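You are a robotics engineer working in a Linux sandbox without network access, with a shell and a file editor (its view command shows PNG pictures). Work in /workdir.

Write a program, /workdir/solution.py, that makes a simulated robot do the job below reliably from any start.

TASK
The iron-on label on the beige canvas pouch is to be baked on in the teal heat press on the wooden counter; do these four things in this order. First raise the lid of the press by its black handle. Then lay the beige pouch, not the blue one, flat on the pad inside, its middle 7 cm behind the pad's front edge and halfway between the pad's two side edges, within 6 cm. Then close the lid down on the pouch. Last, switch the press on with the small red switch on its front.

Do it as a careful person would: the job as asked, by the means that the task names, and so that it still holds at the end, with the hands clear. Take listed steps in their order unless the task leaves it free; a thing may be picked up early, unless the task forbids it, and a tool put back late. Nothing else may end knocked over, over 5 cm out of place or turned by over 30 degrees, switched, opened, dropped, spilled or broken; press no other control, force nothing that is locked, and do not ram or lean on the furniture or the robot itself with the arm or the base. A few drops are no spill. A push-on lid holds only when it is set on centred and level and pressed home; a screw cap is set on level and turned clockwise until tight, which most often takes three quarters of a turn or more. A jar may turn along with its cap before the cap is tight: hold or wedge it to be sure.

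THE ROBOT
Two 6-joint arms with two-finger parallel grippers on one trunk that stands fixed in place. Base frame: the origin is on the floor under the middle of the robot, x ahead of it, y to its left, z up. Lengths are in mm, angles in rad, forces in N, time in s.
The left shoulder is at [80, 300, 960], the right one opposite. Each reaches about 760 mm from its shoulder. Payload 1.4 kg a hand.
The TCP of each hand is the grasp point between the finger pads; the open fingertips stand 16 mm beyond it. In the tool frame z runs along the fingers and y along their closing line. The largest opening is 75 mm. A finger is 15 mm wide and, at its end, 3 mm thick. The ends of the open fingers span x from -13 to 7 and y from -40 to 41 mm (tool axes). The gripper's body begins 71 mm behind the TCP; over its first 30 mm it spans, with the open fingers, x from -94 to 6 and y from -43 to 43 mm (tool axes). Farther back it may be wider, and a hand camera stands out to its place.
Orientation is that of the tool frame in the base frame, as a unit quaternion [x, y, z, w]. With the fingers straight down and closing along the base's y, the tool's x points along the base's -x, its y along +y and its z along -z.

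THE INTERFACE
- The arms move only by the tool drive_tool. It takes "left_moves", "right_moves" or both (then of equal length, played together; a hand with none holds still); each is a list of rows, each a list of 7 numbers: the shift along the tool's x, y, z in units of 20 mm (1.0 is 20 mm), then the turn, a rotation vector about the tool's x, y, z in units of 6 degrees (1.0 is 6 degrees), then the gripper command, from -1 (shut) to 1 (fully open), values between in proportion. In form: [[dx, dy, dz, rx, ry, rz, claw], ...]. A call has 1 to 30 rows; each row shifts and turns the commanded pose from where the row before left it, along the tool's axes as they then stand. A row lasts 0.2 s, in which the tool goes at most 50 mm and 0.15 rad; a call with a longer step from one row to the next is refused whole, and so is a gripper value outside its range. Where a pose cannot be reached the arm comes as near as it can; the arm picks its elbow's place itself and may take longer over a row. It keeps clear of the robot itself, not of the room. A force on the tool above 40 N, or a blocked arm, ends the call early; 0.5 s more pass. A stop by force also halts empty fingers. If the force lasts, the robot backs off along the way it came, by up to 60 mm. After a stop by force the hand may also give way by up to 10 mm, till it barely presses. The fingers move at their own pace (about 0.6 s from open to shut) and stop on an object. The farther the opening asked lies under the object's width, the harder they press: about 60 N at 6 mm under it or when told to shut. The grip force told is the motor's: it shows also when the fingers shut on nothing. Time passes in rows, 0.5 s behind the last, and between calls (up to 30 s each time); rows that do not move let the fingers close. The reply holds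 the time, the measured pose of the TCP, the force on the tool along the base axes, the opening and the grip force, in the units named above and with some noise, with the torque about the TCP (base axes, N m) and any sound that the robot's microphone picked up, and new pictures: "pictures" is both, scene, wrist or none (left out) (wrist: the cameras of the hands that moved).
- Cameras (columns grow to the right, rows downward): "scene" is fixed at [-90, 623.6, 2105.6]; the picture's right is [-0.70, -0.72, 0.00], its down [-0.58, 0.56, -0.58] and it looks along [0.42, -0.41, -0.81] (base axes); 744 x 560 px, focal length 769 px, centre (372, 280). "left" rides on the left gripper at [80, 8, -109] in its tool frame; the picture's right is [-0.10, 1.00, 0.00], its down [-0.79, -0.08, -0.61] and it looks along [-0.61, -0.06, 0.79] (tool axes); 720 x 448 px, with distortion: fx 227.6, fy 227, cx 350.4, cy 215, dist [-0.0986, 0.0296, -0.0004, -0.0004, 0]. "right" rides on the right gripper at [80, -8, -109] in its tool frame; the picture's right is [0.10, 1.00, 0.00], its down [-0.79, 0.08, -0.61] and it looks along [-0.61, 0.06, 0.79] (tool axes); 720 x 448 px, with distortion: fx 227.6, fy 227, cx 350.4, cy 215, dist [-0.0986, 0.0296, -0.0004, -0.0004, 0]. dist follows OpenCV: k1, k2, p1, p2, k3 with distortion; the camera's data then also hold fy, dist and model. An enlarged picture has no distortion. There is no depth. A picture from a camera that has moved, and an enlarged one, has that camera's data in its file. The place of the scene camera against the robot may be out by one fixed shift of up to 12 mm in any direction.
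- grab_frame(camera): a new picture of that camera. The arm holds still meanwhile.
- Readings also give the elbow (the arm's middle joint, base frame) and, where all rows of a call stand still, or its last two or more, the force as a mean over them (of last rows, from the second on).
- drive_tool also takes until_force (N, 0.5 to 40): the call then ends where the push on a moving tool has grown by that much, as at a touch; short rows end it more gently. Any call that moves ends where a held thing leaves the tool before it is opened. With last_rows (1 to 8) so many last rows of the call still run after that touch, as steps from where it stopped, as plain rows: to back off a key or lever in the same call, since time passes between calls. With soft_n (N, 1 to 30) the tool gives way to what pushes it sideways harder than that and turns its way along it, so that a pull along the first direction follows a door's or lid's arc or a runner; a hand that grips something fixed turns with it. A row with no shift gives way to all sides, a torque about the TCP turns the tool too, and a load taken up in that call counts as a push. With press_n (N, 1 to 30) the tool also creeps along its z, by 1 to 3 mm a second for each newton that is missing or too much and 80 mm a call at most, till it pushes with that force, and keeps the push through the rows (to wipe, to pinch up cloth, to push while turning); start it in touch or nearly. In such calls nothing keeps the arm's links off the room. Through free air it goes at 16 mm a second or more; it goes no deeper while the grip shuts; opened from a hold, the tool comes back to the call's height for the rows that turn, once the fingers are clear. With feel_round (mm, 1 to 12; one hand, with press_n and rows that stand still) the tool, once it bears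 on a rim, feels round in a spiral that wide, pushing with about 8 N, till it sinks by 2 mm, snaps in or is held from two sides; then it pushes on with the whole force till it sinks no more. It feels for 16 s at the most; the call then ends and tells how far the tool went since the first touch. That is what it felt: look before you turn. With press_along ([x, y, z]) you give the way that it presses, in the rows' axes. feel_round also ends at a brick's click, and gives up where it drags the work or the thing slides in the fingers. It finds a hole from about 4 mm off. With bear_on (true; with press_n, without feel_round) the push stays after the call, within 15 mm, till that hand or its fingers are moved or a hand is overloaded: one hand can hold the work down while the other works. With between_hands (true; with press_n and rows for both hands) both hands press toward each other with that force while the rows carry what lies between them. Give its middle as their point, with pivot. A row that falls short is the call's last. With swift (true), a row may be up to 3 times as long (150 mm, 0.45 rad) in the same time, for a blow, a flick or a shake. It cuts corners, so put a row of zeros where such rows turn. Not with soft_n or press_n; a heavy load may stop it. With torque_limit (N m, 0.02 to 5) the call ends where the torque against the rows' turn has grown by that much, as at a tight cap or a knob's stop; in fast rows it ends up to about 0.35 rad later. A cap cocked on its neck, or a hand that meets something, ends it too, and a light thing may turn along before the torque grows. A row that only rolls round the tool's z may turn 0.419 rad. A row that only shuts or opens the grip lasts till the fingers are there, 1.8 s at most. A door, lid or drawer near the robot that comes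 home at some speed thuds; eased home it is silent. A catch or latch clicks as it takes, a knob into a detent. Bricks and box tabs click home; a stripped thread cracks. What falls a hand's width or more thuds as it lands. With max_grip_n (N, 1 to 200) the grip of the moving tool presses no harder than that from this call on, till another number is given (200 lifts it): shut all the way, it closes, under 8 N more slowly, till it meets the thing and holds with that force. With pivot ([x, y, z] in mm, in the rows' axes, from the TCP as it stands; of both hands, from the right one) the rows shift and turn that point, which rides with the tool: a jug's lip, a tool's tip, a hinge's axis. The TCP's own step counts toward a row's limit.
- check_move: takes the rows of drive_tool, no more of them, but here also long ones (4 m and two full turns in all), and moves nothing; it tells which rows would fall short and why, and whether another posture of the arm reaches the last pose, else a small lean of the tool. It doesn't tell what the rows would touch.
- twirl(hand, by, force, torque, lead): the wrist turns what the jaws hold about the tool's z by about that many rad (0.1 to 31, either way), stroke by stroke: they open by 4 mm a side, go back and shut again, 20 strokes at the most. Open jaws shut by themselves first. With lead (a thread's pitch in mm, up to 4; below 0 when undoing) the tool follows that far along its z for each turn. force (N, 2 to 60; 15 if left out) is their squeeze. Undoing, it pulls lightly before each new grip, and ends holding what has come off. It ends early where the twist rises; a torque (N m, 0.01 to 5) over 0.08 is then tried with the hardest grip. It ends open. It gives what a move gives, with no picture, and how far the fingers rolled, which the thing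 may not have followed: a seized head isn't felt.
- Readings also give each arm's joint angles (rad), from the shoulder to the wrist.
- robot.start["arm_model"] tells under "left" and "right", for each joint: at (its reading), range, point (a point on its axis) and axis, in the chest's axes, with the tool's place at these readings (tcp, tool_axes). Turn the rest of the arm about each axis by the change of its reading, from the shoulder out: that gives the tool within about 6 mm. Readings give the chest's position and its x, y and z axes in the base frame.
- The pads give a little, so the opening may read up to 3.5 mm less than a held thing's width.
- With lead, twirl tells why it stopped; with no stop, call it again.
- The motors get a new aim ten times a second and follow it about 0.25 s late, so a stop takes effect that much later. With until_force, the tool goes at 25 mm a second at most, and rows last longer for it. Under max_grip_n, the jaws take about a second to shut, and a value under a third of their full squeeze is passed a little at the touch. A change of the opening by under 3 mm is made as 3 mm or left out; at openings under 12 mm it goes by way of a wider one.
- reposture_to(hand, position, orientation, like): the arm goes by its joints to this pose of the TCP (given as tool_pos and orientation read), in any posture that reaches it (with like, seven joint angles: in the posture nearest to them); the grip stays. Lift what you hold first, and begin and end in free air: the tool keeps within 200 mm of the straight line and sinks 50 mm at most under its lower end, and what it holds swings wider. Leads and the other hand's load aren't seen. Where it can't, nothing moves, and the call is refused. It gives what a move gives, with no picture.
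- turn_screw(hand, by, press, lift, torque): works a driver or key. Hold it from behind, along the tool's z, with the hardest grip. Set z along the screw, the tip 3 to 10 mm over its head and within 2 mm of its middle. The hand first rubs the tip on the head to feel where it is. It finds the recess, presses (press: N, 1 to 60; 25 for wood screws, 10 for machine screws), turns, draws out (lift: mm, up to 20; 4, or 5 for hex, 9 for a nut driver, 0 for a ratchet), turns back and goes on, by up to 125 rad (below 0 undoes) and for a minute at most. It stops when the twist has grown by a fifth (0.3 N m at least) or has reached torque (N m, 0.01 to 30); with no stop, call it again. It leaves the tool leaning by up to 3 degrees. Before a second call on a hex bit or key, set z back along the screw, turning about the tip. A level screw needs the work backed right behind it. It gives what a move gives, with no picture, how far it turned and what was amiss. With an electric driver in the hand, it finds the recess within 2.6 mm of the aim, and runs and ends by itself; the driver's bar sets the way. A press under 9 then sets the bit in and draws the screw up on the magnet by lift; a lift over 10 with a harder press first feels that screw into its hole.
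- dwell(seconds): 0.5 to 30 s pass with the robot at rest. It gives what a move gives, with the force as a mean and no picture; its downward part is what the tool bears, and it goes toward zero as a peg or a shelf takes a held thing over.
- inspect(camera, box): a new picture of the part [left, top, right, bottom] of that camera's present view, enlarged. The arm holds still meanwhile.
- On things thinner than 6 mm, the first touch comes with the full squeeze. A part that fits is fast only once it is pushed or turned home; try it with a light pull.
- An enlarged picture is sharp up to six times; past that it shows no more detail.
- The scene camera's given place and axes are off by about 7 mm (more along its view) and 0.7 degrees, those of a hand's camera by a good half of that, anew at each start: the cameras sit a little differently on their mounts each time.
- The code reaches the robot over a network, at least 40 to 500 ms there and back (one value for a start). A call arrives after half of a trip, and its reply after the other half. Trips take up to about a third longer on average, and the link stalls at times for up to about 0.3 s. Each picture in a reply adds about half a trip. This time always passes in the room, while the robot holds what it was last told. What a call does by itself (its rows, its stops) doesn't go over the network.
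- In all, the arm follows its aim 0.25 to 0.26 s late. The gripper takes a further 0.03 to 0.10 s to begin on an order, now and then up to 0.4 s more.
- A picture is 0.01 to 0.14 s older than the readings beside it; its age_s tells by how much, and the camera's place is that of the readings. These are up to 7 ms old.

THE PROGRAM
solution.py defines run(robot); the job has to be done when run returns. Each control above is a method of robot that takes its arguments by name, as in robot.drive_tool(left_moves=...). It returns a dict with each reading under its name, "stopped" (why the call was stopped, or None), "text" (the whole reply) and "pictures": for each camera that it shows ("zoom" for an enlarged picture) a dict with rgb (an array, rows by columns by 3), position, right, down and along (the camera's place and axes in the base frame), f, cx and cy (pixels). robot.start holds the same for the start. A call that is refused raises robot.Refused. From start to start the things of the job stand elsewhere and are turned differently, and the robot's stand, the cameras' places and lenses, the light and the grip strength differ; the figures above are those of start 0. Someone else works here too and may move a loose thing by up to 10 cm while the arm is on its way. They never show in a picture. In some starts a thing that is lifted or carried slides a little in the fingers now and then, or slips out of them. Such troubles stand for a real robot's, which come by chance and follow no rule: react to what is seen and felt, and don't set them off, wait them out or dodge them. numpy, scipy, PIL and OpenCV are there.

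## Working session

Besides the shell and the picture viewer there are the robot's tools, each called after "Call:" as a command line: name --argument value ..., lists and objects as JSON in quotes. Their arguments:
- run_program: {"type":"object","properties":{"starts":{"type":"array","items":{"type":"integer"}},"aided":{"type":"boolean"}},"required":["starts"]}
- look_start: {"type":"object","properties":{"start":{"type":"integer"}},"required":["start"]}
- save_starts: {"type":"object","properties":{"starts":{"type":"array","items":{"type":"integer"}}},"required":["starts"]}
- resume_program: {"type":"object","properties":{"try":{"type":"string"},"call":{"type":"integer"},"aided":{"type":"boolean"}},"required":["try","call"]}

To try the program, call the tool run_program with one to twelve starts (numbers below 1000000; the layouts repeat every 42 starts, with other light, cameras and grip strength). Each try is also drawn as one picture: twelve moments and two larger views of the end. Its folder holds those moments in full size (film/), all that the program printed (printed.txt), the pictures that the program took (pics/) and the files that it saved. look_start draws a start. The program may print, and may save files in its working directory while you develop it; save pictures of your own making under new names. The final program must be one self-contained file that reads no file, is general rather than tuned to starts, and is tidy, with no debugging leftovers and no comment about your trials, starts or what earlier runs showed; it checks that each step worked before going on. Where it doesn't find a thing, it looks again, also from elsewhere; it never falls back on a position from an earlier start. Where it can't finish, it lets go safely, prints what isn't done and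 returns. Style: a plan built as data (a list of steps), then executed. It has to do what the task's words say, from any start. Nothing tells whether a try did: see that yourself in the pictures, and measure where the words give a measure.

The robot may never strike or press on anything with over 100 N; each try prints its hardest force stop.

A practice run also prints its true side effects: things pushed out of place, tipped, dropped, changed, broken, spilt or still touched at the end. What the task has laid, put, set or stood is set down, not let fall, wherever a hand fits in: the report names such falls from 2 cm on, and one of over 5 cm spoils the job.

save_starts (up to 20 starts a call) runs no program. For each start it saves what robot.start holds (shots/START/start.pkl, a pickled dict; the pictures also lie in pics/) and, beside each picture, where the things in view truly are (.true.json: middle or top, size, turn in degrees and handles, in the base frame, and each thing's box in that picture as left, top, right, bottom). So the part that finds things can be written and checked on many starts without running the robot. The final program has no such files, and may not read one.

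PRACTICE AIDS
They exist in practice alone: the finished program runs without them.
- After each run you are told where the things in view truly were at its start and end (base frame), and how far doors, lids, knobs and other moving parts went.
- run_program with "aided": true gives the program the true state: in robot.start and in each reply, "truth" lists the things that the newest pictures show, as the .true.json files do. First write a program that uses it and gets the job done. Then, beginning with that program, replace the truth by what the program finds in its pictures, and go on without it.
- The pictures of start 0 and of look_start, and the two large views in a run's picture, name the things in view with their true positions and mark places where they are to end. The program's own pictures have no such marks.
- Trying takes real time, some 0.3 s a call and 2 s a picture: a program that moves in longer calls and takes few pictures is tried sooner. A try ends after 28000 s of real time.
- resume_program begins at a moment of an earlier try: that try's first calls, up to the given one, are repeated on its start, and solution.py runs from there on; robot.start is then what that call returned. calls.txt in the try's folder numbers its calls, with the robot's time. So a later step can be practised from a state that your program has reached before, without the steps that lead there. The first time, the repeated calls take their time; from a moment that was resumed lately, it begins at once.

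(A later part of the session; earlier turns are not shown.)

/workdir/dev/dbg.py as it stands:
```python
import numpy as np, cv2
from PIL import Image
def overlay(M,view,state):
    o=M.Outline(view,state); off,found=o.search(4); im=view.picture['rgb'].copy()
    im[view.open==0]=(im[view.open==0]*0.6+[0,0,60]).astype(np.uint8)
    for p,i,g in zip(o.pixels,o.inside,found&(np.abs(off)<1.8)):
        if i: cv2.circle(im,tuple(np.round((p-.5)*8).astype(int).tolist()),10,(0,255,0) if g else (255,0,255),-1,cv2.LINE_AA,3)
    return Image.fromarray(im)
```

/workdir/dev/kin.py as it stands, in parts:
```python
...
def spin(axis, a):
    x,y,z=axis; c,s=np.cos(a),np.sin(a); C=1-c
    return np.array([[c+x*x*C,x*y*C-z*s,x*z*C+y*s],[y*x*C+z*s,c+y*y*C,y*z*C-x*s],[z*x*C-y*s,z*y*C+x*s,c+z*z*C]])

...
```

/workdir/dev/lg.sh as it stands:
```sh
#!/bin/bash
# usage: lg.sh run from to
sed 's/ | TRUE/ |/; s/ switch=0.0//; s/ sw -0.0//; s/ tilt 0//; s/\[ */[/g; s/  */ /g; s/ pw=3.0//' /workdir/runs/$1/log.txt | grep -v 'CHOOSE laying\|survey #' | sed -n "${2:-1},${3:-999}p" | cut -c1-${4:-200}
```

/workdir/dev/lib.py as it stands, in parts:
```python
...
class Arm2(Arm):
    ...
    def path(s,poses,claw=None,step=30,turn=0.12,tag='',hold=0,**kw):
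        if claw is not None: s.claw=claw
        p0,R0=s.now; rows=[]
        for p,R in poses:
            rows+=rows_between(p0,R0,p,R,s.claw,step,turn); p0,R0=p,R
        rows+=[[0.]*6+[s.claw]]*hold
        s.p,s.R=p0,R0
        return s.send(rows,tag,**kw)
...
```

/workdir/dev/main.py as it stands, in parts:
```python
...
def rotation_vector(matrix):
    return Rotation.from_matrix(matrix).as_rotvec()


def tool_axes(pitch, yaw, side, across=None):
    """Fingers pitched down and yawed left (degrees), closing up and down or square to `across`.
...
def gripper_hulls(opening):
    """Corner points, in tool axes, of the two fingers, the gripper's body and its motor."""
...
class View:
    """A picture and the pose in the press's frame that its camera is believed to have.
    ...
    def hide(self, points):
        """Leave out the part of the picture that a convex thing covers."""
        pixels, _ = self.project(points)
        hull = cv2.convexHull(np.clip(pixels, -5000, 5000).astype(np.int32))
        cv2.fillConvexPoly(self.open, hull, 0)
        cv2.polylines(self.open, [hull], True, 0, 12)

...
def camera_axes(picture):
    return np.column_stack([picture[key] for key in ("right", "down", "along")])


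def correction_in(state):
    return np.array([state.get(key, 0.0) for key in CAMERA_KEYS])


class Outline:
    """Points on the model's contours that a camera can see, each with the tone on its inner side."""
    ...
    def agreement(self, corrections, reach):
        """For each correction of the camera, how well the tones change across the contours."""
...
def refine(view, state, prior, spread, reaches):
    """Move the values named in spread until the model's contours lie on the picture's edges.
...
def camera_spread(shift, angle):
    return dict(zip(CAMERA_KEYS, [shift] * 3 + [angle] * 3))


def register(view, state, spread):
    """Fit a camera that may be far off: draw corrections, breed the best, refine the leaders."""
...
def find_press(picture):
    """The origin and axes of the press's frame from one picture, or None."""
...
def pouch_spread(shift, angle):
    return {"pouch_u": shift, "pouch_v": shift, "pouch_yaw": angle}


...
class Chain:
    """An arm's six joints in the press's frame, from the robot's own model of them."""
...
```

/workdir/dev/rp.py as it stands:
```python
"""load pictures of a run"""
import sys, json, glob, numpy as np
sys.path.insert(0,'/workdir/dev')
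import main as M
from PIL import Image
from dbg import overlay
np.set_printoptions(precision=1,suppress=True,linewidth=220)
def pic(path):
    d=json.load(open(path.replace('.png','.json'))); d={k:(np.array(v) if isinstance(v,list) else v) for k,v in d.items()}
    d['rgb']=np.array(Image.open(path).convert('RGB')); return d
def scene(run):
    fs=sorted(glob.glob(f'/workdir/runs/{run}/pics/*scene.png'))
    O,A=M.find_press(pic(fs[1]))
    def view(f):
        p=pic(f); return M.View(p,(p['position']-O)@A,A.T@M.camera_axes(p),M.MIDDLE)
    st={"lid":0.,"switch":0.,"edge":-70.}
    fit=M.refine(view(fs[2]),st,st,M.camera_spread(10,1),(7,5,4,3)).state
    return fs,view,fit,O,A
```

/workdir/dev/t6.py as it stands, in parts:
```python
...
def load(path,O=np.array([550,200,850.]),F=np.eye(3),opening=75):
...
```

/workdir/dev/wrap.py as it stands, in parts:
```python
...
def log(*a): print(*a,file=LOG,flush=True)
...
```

```bash
cd /workdir; n=$(dev/lg.sh 025_start33 | grep -n 'out of reach' | head -1 | cut -d: -f1); dev/lg.sh 025_start33 $((n-6)) $((n+8)) 330; grep -h "robot's body" runs/0[12]*/log.txt | wc -l; grep -l "robot's body" runs/0[12]*/log.txt
```

```text
CHOOSE pinch 6.90 (right -1 0 4 30) base 5.38 margin 0.27 cpu 0.1
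 #66 r t=144 foll/travel p [-146.2 -305.7 139. ] err [-5.2 1.5 0.7] [-0.1 0.2 0.1] w 39.9 F [0. -0. 2.] lead [-0.7 1.3 0.7 -2.2 0.3 -1.3] m 0.27 | lid 53.1 pouch [-21. -338. 3.] yaw 107
LOOK #68 right d [-29.9 -4. 5.6 -2.5 1.4 -3. ] tot [26.2 -9.4 -3.8] [-7.3 1.6 1. ] good 132/150 label 40/40 lid=53.0 pu=-19.9 pv=-338.0 pyaw=107.0 | lid 53.1 pouch [-21. -338. 3.] yaw 107
CHOOSE pinch 6.17 (right -1 0 4 45) base 5.46 margin 0.23 cpu 0.1
 #69 r t=147 foll/reach p [-147.3 -290.6 87.3] err [-1.5 2.3 3.6] [0.3 -0.3 0.2] w 39.9 F [-4. -2. 3.] lead [-1. 1.7 -0.2 -1.3 -0.5 -0.8] m 0.36 | lid 53.1 pouch [-21. -338. 3.] yaw 107
LOOK #71 right d [-2.5 2.1 -0.9 0.1 0.6 0. ] tot [23.7 -7.3 -4.7] [-7.2 2.2 1.1] good 144/172 label 40/40 lid=53.2 pu=-19.8 pv=-337.5 pyaw=106.9 | lid 53.1 pouch [-21. -338. 3.] yaw 107
 #72 ["right hand out of reach, approached as far as the arm can: row 7 (row 7: the arm would meet the robot's body; short by 12.0 mm and 0.0 rad)"]
 #72 r t=150 foll/reach p [-148.4 -289.6 23.1] err [-2.9 2.9 16.6] [-0.2 0.5 0.4] w 39.9 F [-1. -2. 2.] lead [-1.3 5.5 -1.6 -5.2 -0.5 -1.7] m 0.23 | lid 53.1 pouch [-21. -338. 3.] yaw 107
 #73 r t=153 foll/reach p [-146.1 -285.7 24.3] err [-0.6 6.8 17.8] [0.7 0. 0.4] w 39.9 F [0. 3. -2.] lead [-1.2 4.8 -1. -4.5 -0.2 -1.3] m 0.22 | lid 53.1 pouch [-21. -338. 3.] yaw 107
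 #74 r t=156 foll/reach p [-148.4 -289.6 23.1] err [-2.9 2.9 16.6] [0.3 0.6 0.2] w 39.9 F [0. 1. 2.] lead [-1.3 5.8 -0.7 -5.9 -0.1 -2.1] m 0.25 | lid 53.1 pouch [-21. -338. 3.] yaw 107
 #75 r t=158 foll/reach p [-147. -288.2 23.6] err [-1.5 4.3 17.1] [0.2 0.4 0.3] w 39.9 F [-2. -2. 2.] lead [-1.2 5.1 -1.3 -4.8 -0.3 -1.6] m 0.23 | lid 53.1 pouch [-21. -338. 3.] yaw 107
 #76 r t=160 foll/reach p [-97.1 -286.5 23.7] err [-1. 6. 20.7] [1.6 -0.4 0.3] w 39.9 F [-2. -2. 3.] lead [-1.3 4.9 -1.3 -3.4 -0.4 -1.6] m 0.25 | lid 53.1 pouch [-5. -342. 3.] yaw 104
 #77 r t=164 foll/reach p [-96.8 -286.2 22.1] err [-0.7 6.3 19.1] [0.8 0. 0.5] w 39.9 F [-3. -1. 4.] lead [-1.3 4.9 -0.9 -4.2 -0.3 -1.6] m 0.26 | lid 53.1 pouch [-5. -342. 3.] yaw 104
 #78 r t=166 foll/reach p [-97.9 -288.5 20.2] err [-1.8 4. 17.2] [0.2 0.4 -0. ] w 39.9 F [-1. -1. 4.] lead [-1.3 5.2 -1.1 -5.1 -0.1 -2. ] m 0.28 | lid 53.1 pouch [-5. -342. 3.] yaw 104
 #79 r t=169 foll/reach p [-96.7 -287.5 23.3] err [-0.6 5. 20.3] [0.5 0.3 0.1] w 39.9 F [-1. -2. 3.] lead [-1.2 5.6 -1.4 -5.5 -0.5 -2. ] m 0.29 | lid 53.1 pouch [-5. -342. 3.] yaw 104
1
runs/025_start33/log.txt
```

```bash
cd /workdir; dev/lg.sh 025_start33 | grep -n 'LOOK\|CHOOSE' | sed -n 8,24p | cut -c1-200; ls runs/025_start33/*.jpg; python - <<'E'
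from PIL import Image
ims=[Image.open('/workdir/runs/025_start33/ov%03d.jpg'%k) for k in (43,46)]
w,h=ims[0].size; print(w,h)
o=Image.new('RGB',(w,2*h)); [o.paste(im,(0,i*h)) for i,im in enumerate(ims)]; o.thumbnail((1000,1300)); o.save('/workdir/dev/v1.png')
E
```

```text
29:LOOK #27 left d [-16.6 11.1 9.4 4.1 -0.6 3.3] tot [4.9 8.4 -4.3] [0.1 3. 2.6] good 80/80 label 36/36 lid=52.9 pu=39.4 pv=-304.5 pyaw=108.6 | lid 53.1 pouch [39. -305. 3.] yaw 108
30:CHOOSE stroke 0.12 (left 1 -15 54) base 0.11 margin 0.63 cpu 0.0
32:LOOK #30 left d [-3.3 -0.2 -4.9 0.6 -0.6 0.2] tot [1.5 8.3 -9.3] [0.6 2.5 2.8] good 71/73 label 30/30 lid=52.9 pu=39.7 pv=-303.4 pyaw=108.5 | lid 53.1 pouch [39. -305. 3.] yaw 108
39:LOOK #38 left d [1.4 1.3 0.2 0.6 -0.8 0.1] tot [3. 9.6 -9.1] [1.2 1.6 3. ] good 61/61 label 40/40 lid=52.9 pu=-20.2 pv=-337.1 pyaw=107.3 | lid 53.1 pouch [-20. -338. 3.] yaw 107
40:CHOOSE pinch_from 7.14 (None right -1 -15 0 45) base 4.59 margin 0.16 cpu 0.6
41:CHOOSE pinch 7.14 (right -1 -15 0 45) base 4.59 margin 0.16 cpu 0.2
44:LOOK #43 right d [25.6 -4.6 -0.3 -7.3 2.1 0.8] tot [25.6 -4.6 -0.3] [-7.3 2.1 0.8] good 133/155 label 40/40 lid=52.9 pu=-20.0 pv=-337.7 pyaw=107.1 | lid 53.1 pouch [-20. -338. 3.] yaw 107
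45:CHOOSE pinch 6.84 (right -1 -15 0 45) base 4.67 margin 0.09 cpu 0.1
47:LOOK #46 right d [30.5 -0.8 -9.1 2.5 -2. 3.3] tot [56.1 -5.4 -9.5] [-4.9 -0. 4. ] good 87/149 label 30/40 lid=53.1 pu=-21.8 pv=-335.5 pyaw=106.5 | lid 53.1 pouch [-20. -338. 3.] yaw 107
65:CHOOSE pinch_from 6.90 (None right -1 0 4 30) base 5.38 margin 0.27 cpu 0.6
66:CHOOSE pinch 6.90 (right -1 0 4 30) base 5.38 margin 0.27 cpu 0.1
68:LOOK #68 right d [-29.9 -4. 5.6 -2.5 1.4 -3. ] tot [26.2 -9.4 -3.8] [-7.3 1.6 1. ] good 132/150 label 40/40 lid=53.0 pu=-19.9 pv=-338.0 pyaw=107.0 | lid 53.1 pouch [-21. -338. 3.] yaw 107
69:CHOOSE pinch 6.17 (right -1 0 4 45) base 5.46 margin 0.23 cpu 0.1
71:LOOK #71 right d [-2.5 2.1 -0.9 0.1 0.6 0. ] tot [23.7 -7.3 -4.7] [-7.2 2.2 1.1] good 144/172 label 40/40 lid=53.2 pu=-19.8 pv=-337.5 pyaw=106.9 | lid 53.1 pouch [-21. -338. 3.] yaw 107
91:LOOK #91 right d [2.8 -10. -8.2 0.6 -1.8 0.1] tot [26.5 -17.4 -12.9] [-6.6 0.4 1.1] good 79/139 label 0/0 lid=52.9 | lid 53.1 pouch [98. 15. 83.] yaw 163 tilt 3
104:LOOK #105 right d [-0.9 11.3 -16.6 0. 3.6 0.1] tot [25.6 -6.1 -29.5] [-6.6 4. 1.3] good 102/153 label 0/0 lid=52.5 | lid 52.8 pouch [31. -32. 140.] yaw 172 tilt 34
107:CHOOSE gaze 1.89 (right 1 60 45 220) base 0.73 margin 0.80 cpu 0.0
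runs/025_start33/ov009.jpg
runs/025_start33/ov012.jpg
runs/025_start33/ov023.jpg
runs/025_start33/ov027.jpg
runs/025_start33/ov030.jpg
runs/025_start33/ov038.jpg
runs/025_start33/ov043.jpg
runs/025_start33/ov046.jpg
runs/025_start33/ov068.jpg
runs/025_start33/ov071.jpg
runs/025_start33/ov091.jpg
runs/025_start33/ov105.jpg
runs/025_start33/ov112.jpg
runs/025_start33/ov116.jpg
runs/025_start33/ov119.jpg
runs/025_start33/ov127.jpg
runs/025_start33/ov131.jpg
runs/025_start33/ov134.jpg
runs/025_start33/ov145.jpg
runs/025_start33/ov149.jpg
runs/025_start33/ov152.jpg
runs/025_start33/ov160.jpg
720 448
```

View /workdir/dev/v1.png

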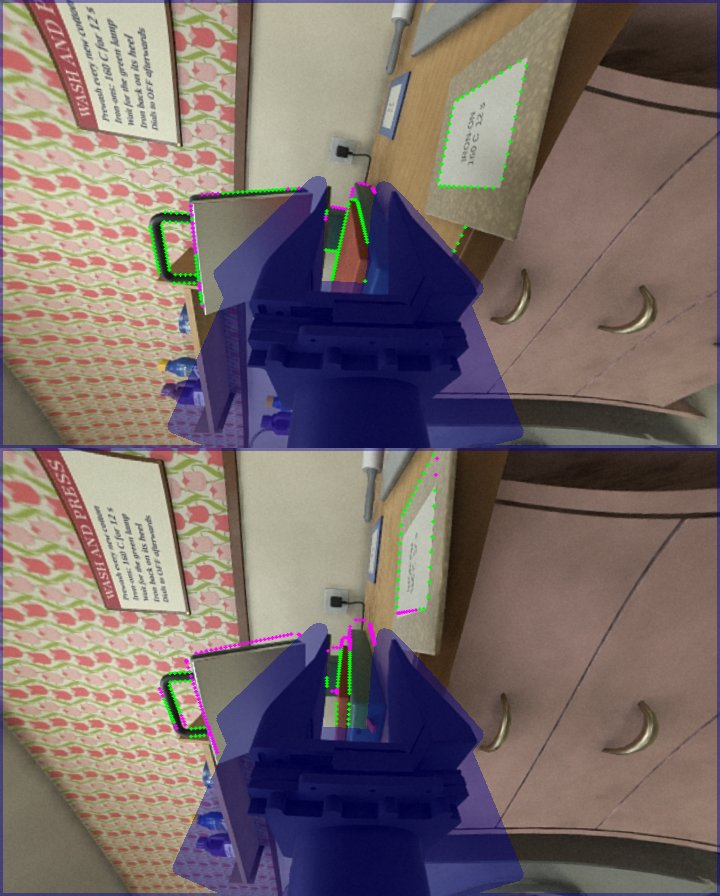

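```bash
cd /workdir; dev/lg.sh 025_start33 80 125 210; grep -A12 -i "side effect\|fell\|fall" runs/025_start33/printed.txt | head
```

```text
 #79 r t=169 foll/reach p [-96.7 -287.5 23.3] err [-0.6 5. 20.3] [0.5 0.3 0.1] w 39.9 F [-1. -2. 3.] lead [-1.2 5.6 -1.4 -5.5 -0.5 -2. ] m 0.29 | lid 53.1 pouch [-5. -342. 3.] yaw 104
 #80 r t=170 foll/reach p [-99.8 -292.6 18.1] err [-3.7 -0.1 2.9] [-1.5 1.3 0.4] w 39.9 F [2. 3. -7.] lead [-1.2 3.4 -0.7 -4.3 -0.5 -1.6] m 0.29 | lid 53.1 pouch [-5. -342. 3.] yaw 104
 #81 r t=171 foll/reach p [-98.6 -290.6 25.6] err [-2.5 1.9 10.4] [-0.5 0.8 0.2] w 39.9 F [-0. -2. -0.] lead [-1.2 4.3 -1.5 -4.8 0.2 -1.7] m 0.30 | lid 53.1 pouch [-5. -342. 3.] yaw 104
 #82 r t=173 foll/reach p [-96.9 -288.4 32.5] err [-0.8 4.1 17.3] [-0.2 0.5 0.2] w 39.9 F [-1. -2. 2.] lead [-1.2 5.1 -1.3 -5.6 -0.4 -1.7] m 0.32 | lid 53.1 pouch [-4. -341. 4.] yaw 104 tilt 1
 #83 r t=176 foll/reach p [-97. -288.2 31.9] err [-0.9 4.3 16.7] [-0.1 0.6 0.2] w 39.9 F [-2. -2. 3.] lead [-1.2 5.1 -1.1 -5.7 -0.5 -1.8] m 0.32 | lid 53.1 pouch [-4. -341. 4.] yaw 104 tilt 1
 #84 r t=177 grip/carry_ p [-97.5 -288.2 30.6] err [0. 0. 0.] [0. 0. 0.] w 4.0 F [-2. -1. 2.] lead [-1.2 4.6 -1.1 -4.5 -0.6 -1.6] m 0.30 | lid 53.1 pouch [-3. -342. 12.] yaw 103 tilt 5
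 #85 r t=180 foll/carry_ p [-37.8 -289.1 142.3] err [-1.7 3.4 14.1] [-0.7 1. 0.7] w 4.0 F [-1. 0. -6.] lead [-1.1 1.7 0.3 -4.4 -0.2 -1.4] m 0.60 | lid 53.1 pouch [54. -338. 117.] yaw 104 tilt 7
 #86 r t=184 foll/reach p [-0.6 -34.8 122.5] err [-9.5 7.6 6.5] [-0.8 1.2 0.7] w 4.0 F [-7. -9. 2.] lead [-1.3 3.2 -1. -2.1 -0.7 -1.2] m 0.54 | lid 53.1 pouch [91. 22. 87.] yaw 164 tilt 3
 #87 r t=186 foll/reach p [5.5 -38.9 124.4] err [-3.4 3.5 8.4] [-0.7 0.8 0.5] w 4.0 F [-2. -1. -2.] lead [-1.2 3. -0.7 -3.4 -0.5 -1. ] m 0.54 | lid 53.1 pouch [97. 17. 89.] yaw 164 tilt 2
 #88 r t=188 foll/reach p [7.3 -39.3 125.5] err [-1.6 3.1 9.5] [-0.6 0.9 0.1] w 4.0 F [-4. -5. 1.] lead [-1.2 2.9 -0.4 -3.9 0. -1.1] m 0.54 | lid 53.1 pouch [99. 16. 90.] yaw 163 tilt 2
 #89 r t=189 foll/reach p [6.2 -39.9 119.3] err [-2.7 2.5 3.3] [-1.1 1. 0. ] w 4.0 F [1. 2. 0.] lead [-1.2 2.8 0. -3.4 -0.5 -0.9] m 0.54 | lid 53.1 pouch [98. 15. 83.] yaw 163 tilt 3
LOOK #91 right d [2.8 -10. -8.2 0.6 -1.8 0.1] tot [26.5 -17.4 -12.9] [-6.6 0.4 1.1] good 79/139 label 0/0 lid=52.9 | lid 53.1 pouch [98. 15. 83.] yaw 163 tilt 3
 #92 r t=192 foll/reach p [2.2 -37.4 119. ] err [-6.7 5. 3. ] [-0.6 1.5 0.3] w 4.0 F [-5. -8. -0.] lead [-0.5 2.6 -0.9 -1.7 -0.1 -0.5] m 0.51 | lid 53.1 pouch [94. 24. 87.] yaw 163 tilt 5
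 #93 r t=193 foll/reach p [4.9 -38. 126.5] err [-4. 4.4 10.5] [-0.1 0.8 0.2] w 4.0 F [-3. -4. 0.] lead [-1.1 2.6 -0.3 -3.5 -0.6 -1.1] m 0.49 | lid 53.1 pouch [95. 26. 95.] yaw 163 tilt 4
 #94 r t=195 foll/reach p [5.6 -38.6 120. ] err [-3.3 3.8 4. ] [-1. 1.5 0.2] w 4.0 F [-0. 0. 2.] lead [-1.2 2.6 0.8 -4. -0.8 -1.4] m 0.50 | lid 53.1 pouch [94. 26. 88.] yaw 163 tilt 5
 #95 r t=197 foll/reach p [5. -38.3 118.9] err [-3.9 4.1 2.9] [-1.2 1.2 0.4] w 4.0 F [2. 2. 1.] lead [-1.2 2.5 0.8 -3.8 -0.6 -1. ] m 0.50 | lid 53.1 pouch [93. 26. 87.] yaw 164 tilt 5
 #96 r t=199 foll/reach p [5.4 -39.4 104.8] err [-3.5 3. 26.8] [1.1 -1.3 0.3] w 4.0 F [-4. -4. 4.] lead [-1.2 3.7 -0.5 -1.6 -0. -0.2] m 0.49 | lid 53.0 pouch [95. 27. 81.] yaw 163 tilt 2
 #97 r t=203 foll/reach p [5.1 -39.1 104.3] err [-3.8 3.3 26.3] [1.5 -1.4 0.3] w 4.0 F [-9. -10. 4.] lead [-1.2 3.5 -0.5 -1.2 -0.5 0.5] m 0.49 | lid 53.0 pouch [95. 27. 81.] yaw 163 tilt 2
 #98 r t=206 foll/reach p [5. -39. 105.] err [-3.9 3.4 27. ] [1.9 -1.2 0.4] w 4.0 F [-2. 0. 2.] lead [-1.2 3.4 0.4 -1. -0.5 0.4] m 0.49 | lid 52.9 pouch [95. 26. 82.] yaw 164 tilt 2
 #99 r t=210 foll/reach p [5.1 -39.4 103.7] err [-3.8 3. 25.7] [1.4 -1.3 0.5] w 4.0 F [-5. -6. 3.] lead [-1.2 3.5 0.1 -0.4 -0.5 0. ] m 0.49 | lid 52.9 pouch [95. 26. 81.] yaw 164 tilt 2
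 #100 r t=211 let_/carry_ p [6. -38.7 104.9] err [-2.9 3.7 26.9] [1.5 -1.2 0.5] w 4.0 F [0. 1. -0.] lead [-1.1 3.4 -0.1 -1. -0.1 0.4] m 0.48 | lid 52.9 pouch [96. 27. 81.] yaw 164 tilt 2
 #101 r t=212 grip/let_go p [6.1 -38.6 104.7] err [0. 0. 0.] [0. 0. 0.] w 34.0 F [-5. -4. 2.] lead [-1.1 3.3 0. -0.9 -0.1 0.1] m 0.48 | lid 52.8 pouch [96. 27. 78.] yaw 164
 #102 r t=215 let_/carry_ p [-41.7 -111.5 123. ] err [-2.8 5. 14.3] [0. 1. 0.3] w 34.0 F [4. 6. -3.] lead [-1.2 1.4 1. -3.6 -0.5 -0.5] m 0.45 | lid 52.8 pouch [41. -27. 83.] yaw 173 tilt 3
 #103 r t=216 foll/carry_ p [-41.8 -110.9 228.8] err [-0.1 0.6 15.8] [-0.4 0.3 0.3] w 34.0 F [-0. -0. -3.] lead [-0.8 0.8 1.2 -3.2 -0.1 -0.5] m 0.57 | lid 52.8 pouch [31. -32. 139.] yaw 172 tilt 34
LOOK #105 right d [-0.9 11.3 -16.6 0. 3.6 0.1] tot [25.6 -6.1 -29.5] [-6.6 4. 1.3] good 102/153 label 0/0 lid=52.5 | lid 52.8 pouch [31. -32. 140.] yaw 172 tilt 34
 SETTLE #106 right dt 2.7 moved [0.1 0. -1.2] [0. 0.2 -0. ] dj [0. 0.1 0. -0.1 0. 0.1] fk-read [-0.4 0.3 0.5] [0.1 -0. 0. ]
 #108 r t=227 foll/travel p [-282.8 -834.3 213.4] err [-0.5 0.8 3. ] [-0.4 -0.3 0.3] w 34.0 F [-0. -0. -1.] lead [-0.3 -0.3 0.6 0.4 0.4 0.4] m 0.93 | lid 52.7 pouch [75. -104. 78.] yaw 32
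CHOOSE gaze 1.89 (right 1 60 45 220) base 0.73 margin 0.80 cpu 0.0
 #110 r t=232 foll/travel p [-1.9 -454.4 153.2] err [1.2 0.3 -2.4] [-0.3 0. -0.1] w 0.0 F [-9. -0. -4.] lead [0.1 0.5 -0.5 0.5 -0.6 0.4] m 0.81 | lid 52.7 pouch [75. -104. 78.] yaw 32
LOOK #112 right d [-23.8 -5.9 19.4 7.3 2.4 -1.2] tot [1.8 -11.9 -10.1] [0.8 6.3 0.6] good 202/210 label 40/40 lid=52.9 pu=75.3 pv=-103.8 pyaw=31.8 pw=78.0 | lid 52.7 pouch [75. -104. 78.] yaw 32
CHOOSE gaze 0.75 (right 1 60 45 220) base 0.73 margin 0.71 cpu 0.0
CHOOSE stroke 1.26 (left 1 0 54) base 0.06 margin 0.48 cpu 0.0
 #113 r t=238 foll/travel p [-306.2 -840.4 231.2] err [-0.1 0.6 1.4] [-0.3 -0.3 0.1] w 0.0 F [2. -0. 3.] lead [-0.3 -0.4 0.4 -0.4 0.4 -0.2] m 0.93 | lid 52.7 pouch [75. -104. 78.] yaw 32
 #114 l t=243 foll/travel p [7.2 -101.4 224.6] err [0.2 -0.7 -2.3] [-0.1 0.5 -0.3] w 0.0 F [-7. 3. -5.] lead [0.3 0.5 -0.1 -0. 0.7 -0.2] m 0.47 | lid 52.7 pouch [75. -104. 78.] yaw 32
LOOK #116 left d [-5. -7.9 0.7 -1.5 0.3 0.1] tot [-2. 1.6 -8.4] [-0.3 2. 3.1] good 142/169 label 40/40 lid=52.6 pu=74.4 pv=-104.8 pyaw=31.7 pw=78.0 | lid 52.7 pouch [75. -104. 78.] yaw 32
CHOOSE stroke 0.07 (left 1 0 54) base 0.06 margin 0.49 cpu 0.0
 #117 l t=247 foll/reach p [63.5 -101.9 121.3] err [-1.5 -0.1 -4.7] [-0.1 0.7 -0.1] w 0.0 F [-6. 2. -0.] lead [-0.1 0.6 0.1 -0.6 0. -0.3] m 0.63 | lid 52.7 pouch [75. -104. 78.] yaw 32
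LOOK #119 left d [0.7 -1.9 0.2 -0.2 0.3 -0.2] tot [-1.3 -0.3 -8.2] [-0.4 2.3 2.9] good 156/172 label 29/29 lid=52.6 pu=75.0 pv=-105.5 pyaw=31.7 pw=78.0 | lid 52.7 pouch [75. -104. 78.] yaw 32
 #120 l t=250 foll/reach p [64.8 -103.4 103.7] err [-0.8 -0.9 -2.2] [-0. 0.4 -0.2] w 0.0 F [7. -3. 1.] lead [-0.1 -0.9 0.5 -0.8 0.5 -0.4] m 0.69 | lid 52.7 pouch [75. -104. 78.] yaw 32
 #121 l t=251 foll/reach p [66.5 -102.6 108.7] err [0.9 -0.1 2.8] [0.2 -0.6 -0.2] w 0.0 F [5. -2. 1.] lead [-0.2 -0.7 -0.2 -0.2 0.4 0.1] m 0.68 | lid 52.7 pouch [75. -104. 78.] yaw 32
 #122 l t=252 foll/reach p [64.9 -104.4 105.5] err [-0.7 -1.9 -0.4] [-0.2 0. -0. ] w 0.0 F [-6. 2. -2.] lead [-0.2 1. -0.8 0.6 -0.2 0. ] m 0.69 | lid 52.7 pouch [75. -104. 78.] yaw 32
 #124 l t=261 foll/slide_ p [90.6 3.9 120.5] err [0. 0.9 -0.4] [-0. 0.1 -0.1] w 0.0 F [5. -1. 0.] lead [-0. -0.7 -0.5 0.4 -0.1 -0.1] m 0.50 | lid 52.6 pouch [104. 2. 78.] yaw 33
 #125 l t=262 foll/slide_ p [31.9 3.2 226.4] err [0.1 0.2 -0.4] [-0.2 0.2 -0.4] w 0.0 F [2. 1. -3.] lead [0.4 -0.8 -0.3 0.3 0.8 0.5] m 0.51 | lid 52.6 pouch [104. 2. 78.] yaw 33
LOOK #127 left d [-0.3 2.8 -1.6 -1. 0.4 0.5] tot [-1.6 2.5 -9.8] [-1.5 2.8 3.4] good 205/247 label 23/36 lid=53.4 pu=115.8 pv=-14.5 pyaw=33.5 pw=78.0 | lid 52.6 pouch [104. 2. 78.] yaw 33
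===== close the lid
CHOOSE handle 3.34 (left 1 -15 0 -20 0) base 1.58 margin 0.23 cpu 0.6
```

View /workdir/runs/025_start33/film.png

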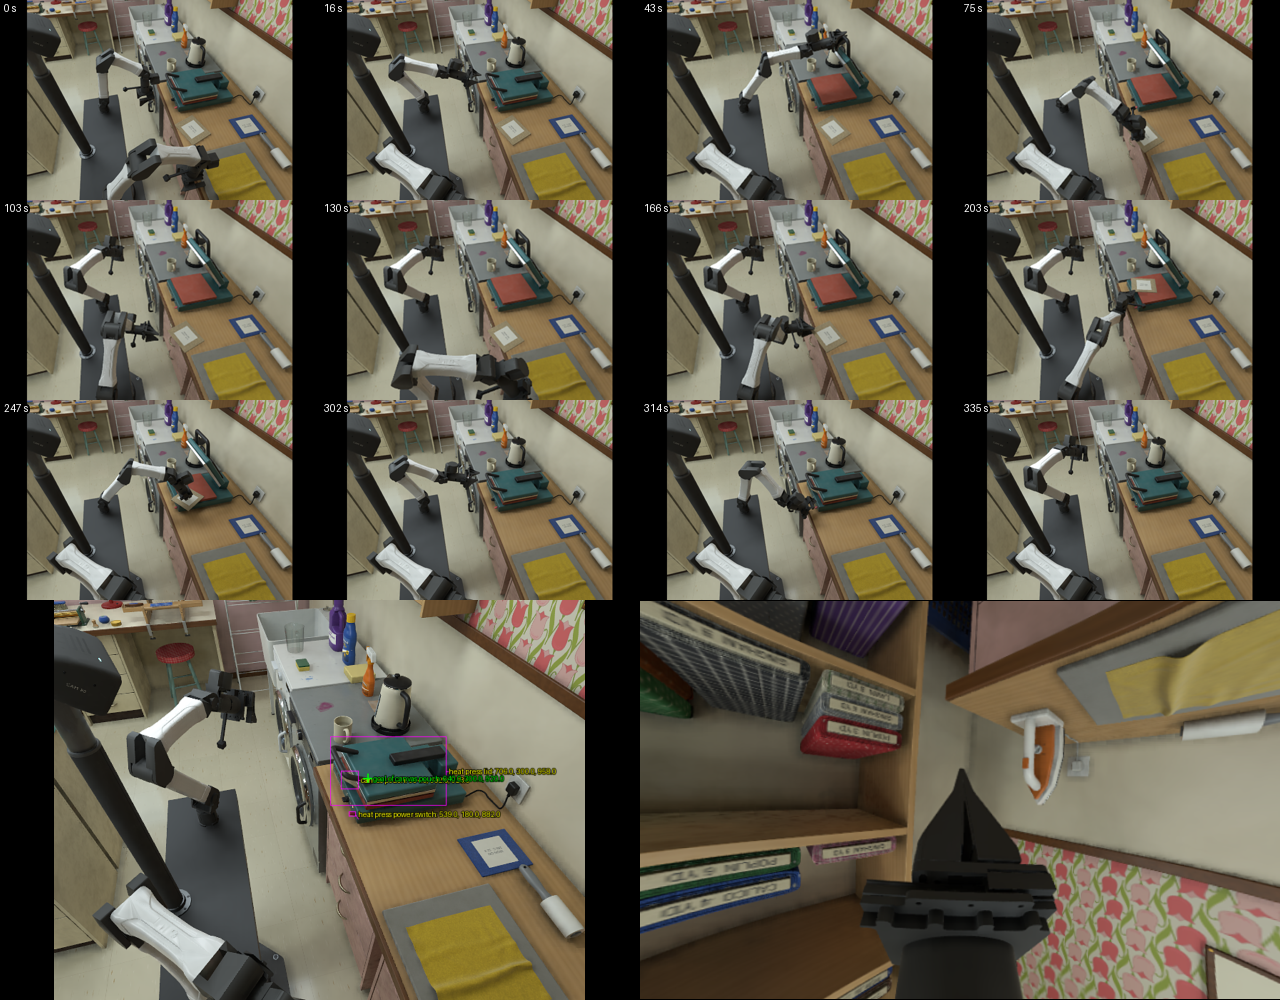

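```bash
cd /workdir/dev; ls ../runs/025_start33/pics | grep png | sed -n 20,36p | tr '\n' ' '; sed -n 40,52p ../runs/025_start33/calls.txt | cut -c1-100; cat > t12.py <<'E'
from rp import *
from scipy.spatial.transform import Rotation as R
fs,view,fit,O,A=scene('025_start33'); print(O)
f=[f for f in sorted(glob.glob('/workdir/runs/025_start33/pics/*right.png'))]; print(f)
p=pic(f[2])
shift=np.array([25.6,-4.6,-0.3]); spin=R.from_rotvec(np.radians([-7.3,2.1,0.8])).as_matrix(); pos=np.array([-149.9,-275.9,66.7])
eye,axes=(p['position']-O)@A,A.T@M.camera_axes(p)
mount=R.from_matrix(np.array([[0.10,1,0],[-0.79,0.08,-0.61],[-0.61,0.06,0.79]]).T).as_matrix()
v=M.View(p,pos+spin@(eye+shift-pos),spin@axes,pos); tool=spin@axes@mount.T
for h in M.gripper_hulls(40): v.hide(pos+h@tool.T)
st=dict(lid=53.1,switch=0.,edge=-70.,pouch_u=-20.,pouch_v=-337.7,pouch_w=3.,pouch_yaw=107.1)
spread={**M.camera_spread(10,2.5),'lid':0.7,**M.pouch_spread(2.5,1)}
sigma=np.array([spread[k] for k in M.CAMERA_KEYS])
_m=M.merit
def merit(m,s):
    r=_m(m,s); print(M.correction_in(m.state),'%.0f/%.0f'%(m.weights@m.good,m.weights.sum()),round(r,1)); return r
M.merit=merit
m=M.register(v,st,spread)
a=overlay(M,v,st); b=overlay(M,v,m.state)
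o=Image.new('RGB',(a.width,2*a.height)); o.paste(a,(0,0)); o.paste(b,(0,a.height)); o.thumbnail((1000,1300)); o.save('v1.png')
E
OMP_NUM_THREADS=1 python t12.py
```

```text
053_right.png 055_scene.png 056_right.png 079_scene.png 083_scene.png 084_right.png 086_scene.png 087_right.png 110_scene.png 111_right.png 126_scene.png 127_right.png 131_scene.png 133_scene.png 134_right.png 137_scene.png 138_left.png 40 92.5 s drive_tool
41 94.1 s drive_tool
42 94.3 s grab_frame
43 95.0 s grab_frame
44 97.2 s drive_tool
45 97.5 s grab_frame
46 98.2 s grab_frame
47 100.8 s drive_tool
48 103.2 s drive_tool
49 104.5 s drive_tool
50 105.9 s drive_tool
51 108.2 s drive_tool
52 110.4 s drive_tool
[552.7 296.9 856. ]
['/workdir/runs/025_start33/pics/000_right.png', '/workdir/runs/025_start33/pics/053_right.png', '/workdir/runs/025_start33/pics/056_right.png', '/workdir/runs/025_start33/pics/084_right.png', '/workdir/runs/025_start33/pics/087_right.png', '/workdir/runs/025_start33/pics/111_right.png', '/workdir/runs/025_start33/pics/127_right.png', '/workdir/runs/025_start33/pics/134_right.png']
[31.1 -1.1 -9.4  2.5 -2.   3.2] 88/152 55.6
[-0.3 -4.6  3.2 -0.1 -0.7 -0.1] 99/140 86.4
[31.1 -1.2 -9.4  2.5 -2.   3.2] 88/152 55.6
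[-0.3 -4.6  3.2 -0.1 -0.7 -0.1] 99/140 86.4
[31.1 -1.2 -9.4  2.5 -2.   3.2] 88/152 55.6
```

```bash
cd /workdir/dev; nproc; cat > mkset.py <<'E'
"""rebuild the hand-camera looks of logged runs"""
from rp import *
import re, pickle, os
from scipy.spatial.transform import Rotation as R
from multiprocessing import Pool
def vec(s): return np.array(s.split(),float)
def one(d):
    run=os.path.basename(d); out=[]
    fs=sorted(glob.glob(d+'/pics/*scene.png')); O,A=M.find_press(pic(fs[1]))
    hands=[f for f in sorted(glob.glob(d+'/pics/*.png')) if not f.endswith('scene.png') and '000_' not in f]
    k=0; width={}
    for l in open(d+'/log.txt'):
        m=re.match(r'\s+#\d+ (\w) t=.* w ([-\d.]+) F',l)
        if m: width[m.group(1)]=float(m.group(2))
        if l.startswith('LOOK FAILED'): k+=1; continue
        m=re.match(r'LOOK #(\d+) (\w+) d \[(.*?)\] tot \[(.*?)\] \[(.*?)\] good (\d+)/(\d+) label (\d+)/(\d+) (.*?) \|',l)
        if not m: continue
        f=hands[k]; k+=1; hand=m.group(2); assert hand in f
        dd,shift,spin=vec(m.group(3)),vec(m.group(4)),R.from_rotvec(np.radians(vec(m.group(5)))).as_matrix()
        st={('pouch_'+a[1:] if a in('pu','pv','pw','pyaw') else a):float(b) for a,b in (x.split('=') for x in m.group(10).split())}; st['edge']=-70.
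        w=width.get(hand[0],75)
        if 1.5<w<10: continue
        out.append(dict(run=run,n=int(m.group(1)),f=f,hand=hand,d=dd,shift=shift,spin=spin,state=st,w=w,O=O,A=A,good=(int(m.group(6)),int(m.group(7)))))
    return out
def make_view(e,err):
    """view whose needed correction is about err"""
    p=pic(e['f']); s=1 if e['hand']=='right' else -1
    eye,axes=(p['position']-e['O'])@e['A'],e['A'].T@M.camera_axes(p)
    mount=R.from_matrix(np.array([[s*0.10,1,0],[-0.79,s*0.08,-0.61],[-0.61,s*0.06,0.79]]).T).as_matrix()
    tool=axes@mount.T; pos=eye-tool@[80,-8*s,-109]
    spin=R.from_rotvec(np.radians(err[3:])).as_matrix().T@e['spin']; P=pos+e['shift']-err[:3]
    v=M.View(p,P+spin@(eye-pos),spin@axes,P)
    for h in M.gripper_hulls(e['w']): v.hide(P+h@(spin@tool).T)
    return v
if __name__=='__main__':
    ds=[d for d in sorted(glob.glob('/workdir/runs/02[05]_*'))]
    with Pool(4) as p: L=sum(p.map(one,ds),[])
    pickle.dump(L,open('looks.pkl','wb')); print(len(L))
    D=np.array([e['d'] for e in L]); print(D.std(0),np.percentile(np.abs(D),[50,90,99],axis=0))
    g=np.array([e['good'][0]/e['good'][1] for e in L]); print(np.percentile(g,[1,5,10,50])*100)
    for e in sorted(L,key=lambda e:e['good'][0]/e['good'][1])[:12]: print(e['run'],e['n'],e['d'],e['good'])
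E
OMP_NUM_THREADS=1 python mkset.py
```

```text
2
408
[6.7 4.8 5.9 1.3 1.3 1.1] [[ 1.8  2.   1.4  0.3  0.4  0.3]
 [10.8  7.   8.2  2.3  2.   1.8]
 [25.5 17.9 28.3  4.8  4.9  4. ]]
[58.5 64.4 67.5 86.6]
025_start21 93 [ 2.1 -3.   1.4 -0.7 -2.7  0.8] (88, 163)
020_start11 133 [-5.7  2.5 -1.5  0.2  0.8  0.3] (111, 194)
020_start10 94 [-0.5 -4.  -1.9 -0.1 -2.5 -0.2] (95, 164)
020_start13 81 [17.1  1.5 -8.9  2.1  0.2  2.4] (86, 148)
025_start33 46 [30.5 -0.8 -9.1  2.5 -2.   3.3] (87, 149)
025_start21 111 [ 2.1 -0.6 -1.1 -0.1 -0.5 -0.2] (106, 176)
020_start20 87 [ 0.8  0.3 -3.8 -1.1 -3.6 -1.3] (98, 162)
025_start28 103 [ 1.8 -1.6 -1.4 -0.  -0.3 -0.2] (104, 171)
020_start11 124 [ 6.5 -1.5 -6.9 -0.9 -2.4 -1.3] (101, 165)
020_start10 100 [-2.4  1.5  5.4  0.4  3.4  0.6] (106, 173)
020_start18 92 [ 0.6 -4.8  7.4  0.1 -1.  -0.9] (95, 155)
025_start21 99 [-1.1 -1.3  4.3  0.9  3.3  0.8] (116, 186)
```

```bash
cd /workdir/dev; cat > t13.py <<'E'
from mkset import *
import time
L=pickle.load(open('looks.pkl','rb'))
L=[e for e in L if e['good'][0]/e['good'][1]<0.85]
LONG,SHORT=(14,10,7,5,4),(7,5,4,4)
def trial(i):
    e=L[i]; rng=np.random.default_rng(i); err=rng.normal(size=6)*[7,7,7,1.7,1.7,1.7]
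    if (e['run'],e['n']) in (('025_start33',46),('020_start13',81)): err=e['d']
    v=make_view(e,err); st=e['state']; spread={**M.camera_spread(10,2.5),'lid':0.7,**(M.pouch_spread(2.5,1) if 'pouch_u' in st else {})}
    sigma=np.array([spread[k] for k in M.CAMERA_KEYS]); t=time.process_time()
    outline=M.Outline(v,st,spacing=20.); random=np.random.default_rng(0); drawn=random.normal(size=(2500,6))*sigma
    for reach,scatter in ((16,.3),(10,.15),(6,0)):
        score=outline.agreement(drawn,reach)-0.7*((drawn/sigma)**2).sum(1); order=np.argsort(-score); leaders=drawn[order[:30]]; ranked=drawn[order]
        drawn=np.repeat(leaders,50,axis=0)+random.normal(size=(1500,6))*sigma*scatter
    div=[]
    for c in ranked[:600]:
        if len(div)<5 and all(np.linalg.norm((c-x)/sigma)>1.2 for x in div): div.append(c)
    t1=time.process_time()-t
    C={'z':np.zeros(6),'ref':err,**{'l%d'%k:leaders[3*k] for k in range(4)},**{'d%d'%k:c for k,c in enumerate(div) if k}}
    out={}
    for name,s in C.items():
        for tag,re_ in (('L',LONG),('S',SHORT)):
            if name=='ref' and tag=='L': continue
            m=M.refine(v,{**st,**dict(zip(M.CAMERA_KEYS,s))},st,spread,re_); out[name+tag]=(M.merit(m,sigma),M.correction_in(m.state),m.weights@m.good,m.weights.sum())
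    return i,err,out,t1,time.process_time()-t
if __name__=='__main__':
    print(len(L))
    with Pool(2) as p: R_=p.map(trial,range(len(L)))
    pickle.dump((L,R_),open('t13.pkl','wb')); print(np.mean([r[3:] for r in R_],0))
E
time OMP_NUM_THREADS=1 python t13.py; cat > t14.py <<'E'
import pickle,numpy as np
np.set_printoptions(precision=1,suppress=True,linewidth=200)
L,R=pickle.load(open('t13.pkl','rb'))
def ev(names,show=False):
    bad=0
    for i,err,out,*_ in R:
        best=max(out.values(),key=lambda x:x[0]); got=max((out[n] for n in names if n in out),key=lambda x:x[0])
        if np.linalg.norm((best[1]-got[1])[:3])>6 and best[0]-got[0]>4:
            bad+=1
            if show: print('   ',L[i]['run'],L[i]['n'],got[1]-best[1],round(got[0]),round(best[0]),'ref off',(best[1]-err))
    print(names,bad,'of',len(R))
ev(['zL','l0L','l1L','l2L','l3L'],1)
ev(['zL','l0S','l1S','l2S','l3S'])
ev(['zL','zS','l0S','d1S','d2S','d3S'],1)
ev(['zL','zS','l0L','l0S','d1S','d2S','d3S','d4S'],1)
ev(['zL','zS','l0L','l0S','d1L','d2L','d1S','d2S','d3S','d4S'],1)
print('best far from the logged pose:')
for i,err,out,*_ in R:
    best=max(out.values(),key=lambda x:x[0])
    if np.linalg.norm((best[1]-err)[:3])>7: print(L[i]['run'],L[i]['n'],best[1]-err,round(best[0]),round(out['refS'][0]),round(best[2]),round(best[3]))
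E
python t14.py
```

```text
181
[0.1 0.7]
    020_start13 81 [15.4  1.7 -8.4  2.1 -0.   2.4] 60 84 ref off [-16.9  -0.5   8.8  -2.    0.2  -2.6]
    020_start15 75 [ 22.4  -0.7 -13.7   0.8  -2.3   1.3] 72 86 ref off [-13.5  -0.3   8.5  -0.5   1.3  -0.8]
    025_start29 99 [-3.  -0.4 -7.8  0.2 -3.2  0.2] 120 135 ref off [ 0.2  0.1  0.1 -0.   0.1 -0. ]
['zL', 'l0L', 'l1L', 'l2L', 'l3L'] 3 of 181
['zL', 'l0S', 'l1S', 'l2S', 'l3S'] 0 of 181
['zL', 'zS', 'l0S', 'd1S', 'd2S', 'd3S'] 0 of 181
['zL', 'zS', 'l0L', 'l0S', 'd1S', 'd2S', 'd3S', 'd4S'] 0 of 181
['zL', 'zS', 'l0L', 'l0S', 'd1L', 'd2L', 'd1S', 'd2S', 'd3S', 'd4S'] 0 of 181
best far from the logged pose:
020_start13 81 [-16.9  -0.5   8.8  -2.    0.2  -2.6] 84 61 98 144
020_start15 75 [-13.5  -0.3   8.5  -0.5   1.3  -0.8] 86 71 100 127
025_start33 46 [-32.6  -1.5  12.5  -2.5   1.3  -3.7] 87 59 100 139
real	1m9.171s
user	2m12.398s
sys	0m2.585s
```

```bash
cd /workdir; cp solution.py dev/wrap_sol.bak 2>/dev/null; cat > solution.py <<'E'
import sys, re, pickle, itertools
sys.path.insert(0,'/workdir/dev')
sys.modules.pop('main',None)
import numpy as np, main as M
from scipy.spatial.transform import Rotation as R
def run(robot):
    out=[]
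    for hand,s in (('right',1),('left',-1)):
        ch=M.Chain(robot.start,hand,np.zeros(3),np.eye(3))
        p0=np.array(robot.start[hand+'_tool_pos']); R0=R.from_quat(robot.start[hand+'_orientation']).as_matrix()
        def row(a,b): return [*((b[0]-a[0])@a[1]/20).tolist(),*(np.degrees(M.rotation_vector(a[1].T@b[1]))/6).tolist(),1]
        cases=list(itertools.product((-150,-50,20),(-15,0,20),(1,-1),(0,),(855,)))+list(itertools.product((-100,0),(0,),(1,-1),(8,22),(855,890)))
        for y,yaw,side,pitch,z in cases if hand=='right' else cases[::5]:
            ax=M.tool_axes(pitch,s*yaw,s*side); poses=[(p0,R0),(np.array([470.,s*y,z+120]),ax)]+[(np.array([470.-8*k,s*y,z]),ax) for k in range(26)]
            try: t=robot.check_move(**{hand+'_moves':[row(a,b) for a,b in zip(poses,poses[1:])]})['text']
            except robot.Refused as e: t='refused '+str(e)
            out.append((hand,y,yaw,side,pitch,z,t))
    pickle.dump(out,open('/workdir/dev/body.pkl','wb'))
    for o in out[:3]: print(o[:6],o[6][:700])
E
```

```text
(no output)
```

Call:
run_program --starts '[33]' --aided true

```text
start 33: the program ran to its end; ended at 10 s after 41 calls; force stops 0; side effects: none; picture: runs/026_start33/film.png
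truly, at the start (base frame, mm): heat press lid middle [706.0, 300.0, 957.0], turned to -0.0 degrees (shut 0.0, open 55.0); canvas pouch middle [589.0, -5.0, 853.0], turned -72.0 degrees; heat press power switch middle [539.0, 180.0, 874.0], turned to -0.0 degrees (shut 0.0, open 40.0); heat press heat dial middle [540.0, 250.0, 882.0], turned to 0.0 degrees (shut 0.0, open 180.0); creased cotton square middle [680.0, -360.0, 865.0], its own corners [[552.0, -235.0, 867.0], [551.0, -483.0, 864.0], [809.0, -482.0, 865.0], [810.0, -235.0, 864.0]], 99% lying open; wool pressing mat middle [680.0, -360.0, 856.0], turned -90.0 degrees; tumble dryer start button middle [504.0, 565.0, 760.0], slid to -0.0 (shut 0.0, open 2.0); tumble dryer power button middle [504.0, 670.0, 760.0], slid to -0.0 (shut 0.0, open 2.0)
truly, at the end (base frame, mm): heat press lid middle [706.0, 300.0, 957.0], turned to -0.0 degrees (shut 0.0, open 55.0); canvas pouch middle [589.0, -5.0, 853.0], turned -72.0 degrees; heat press power switch middle [539.0, 180.0, 874.0], turned to -0.0 degrees (shut 0.0, open 40.0); heat press heat dial middle [540.0, 250.0, 882.0], turned to 0.0 degrees (shut 0.0, open 180.0); creased cotton square middle [680.0, -360.0, 865.0], its own corners [[552.0, -235.0, 867.0], [551.0, -483.0, 864.0], [809.0, -482.0, 865.0], [810.0, -235.0, 864.0]], 99% lying open; wool pressing mat middle [680.0, -360.0, 856.0], turned -90.0 degrees; tumble dryer start button middle [504.0, 565.0, 760.0], slid to -0.0 (shut 0.0, open 2.0); tumble dryer power button middle [504.0, 670.0, 760.0], slid to -0.0 (shut 0.0, open 2.0)
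truly, parts that move: heat press lid turns from 0 (shut) to 55 (open) degrees: -0 at the start, -0 to -0 on the way, -0 at the end; heat press power switch turns from 0 (shut) to 40 (open) degrees: -0 at the start, -0 to -0 on the way, -0 at the end; heat press heat dial turns from 0 (shut) to 180 (open) degrees: 0 at the start, 0 to 0 on the way, 0 at the end; tumble dryer start button slides from 0 (shut) to 2 (open) mm: -0 at the start, -0 to -0 on the way, -0 at the end; tumble dryer power button slides from 0 (shut) to 2 (open) mm: -0 at the start, -0 to -0 on the way, -0 at the end
('right', -150, -15, 1, 0, 855) right hand would fall short: row 2, 3, 4, 5, 6, 7, 8, 9, 10, 11, 12, 13, 14, 15, 16, 17, 18, 19, 20, 21, 22, 23, 24, 25, 26, 27 (row 2: joint 4 at its end (1 is at the shoulder); short by 92.0 mm and 0.017 rad; no clear posture reaches the last pose from here)
('right', -150, -15, -1, 0, 855) right hand would fall short: row 2, 3, 4, 5, 6, 7, 8, 9, 10, 11, 12, 13, 14, 15, 16, 17, 18, 19, 20, 21, 22, 23, 24, 25, 26, 27 (row 2: joint 4 at its end (1 is at the shoulder); short by 31.0 mm and 0.017 rad; no clear posture reaches the last pose from here; it does with the tool turned by [0.105, 0.367, -0.367] rad about the base axes)
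('right', -150, 0, 1, 0, 855) right hand would fall short: row 2, 3, 4, 5, 6, 7, 8, 9, 10, 11, 12, 13, 14, 15, 16, 17, 18, 19, 20, 21, 22, 23, 24, 25, 26, 27 (row 2: joint 4 at its end (1 is at the shoulder); short by 102.0 mm and 0.017 rad; no clear posture reaches the last pose from here)
```

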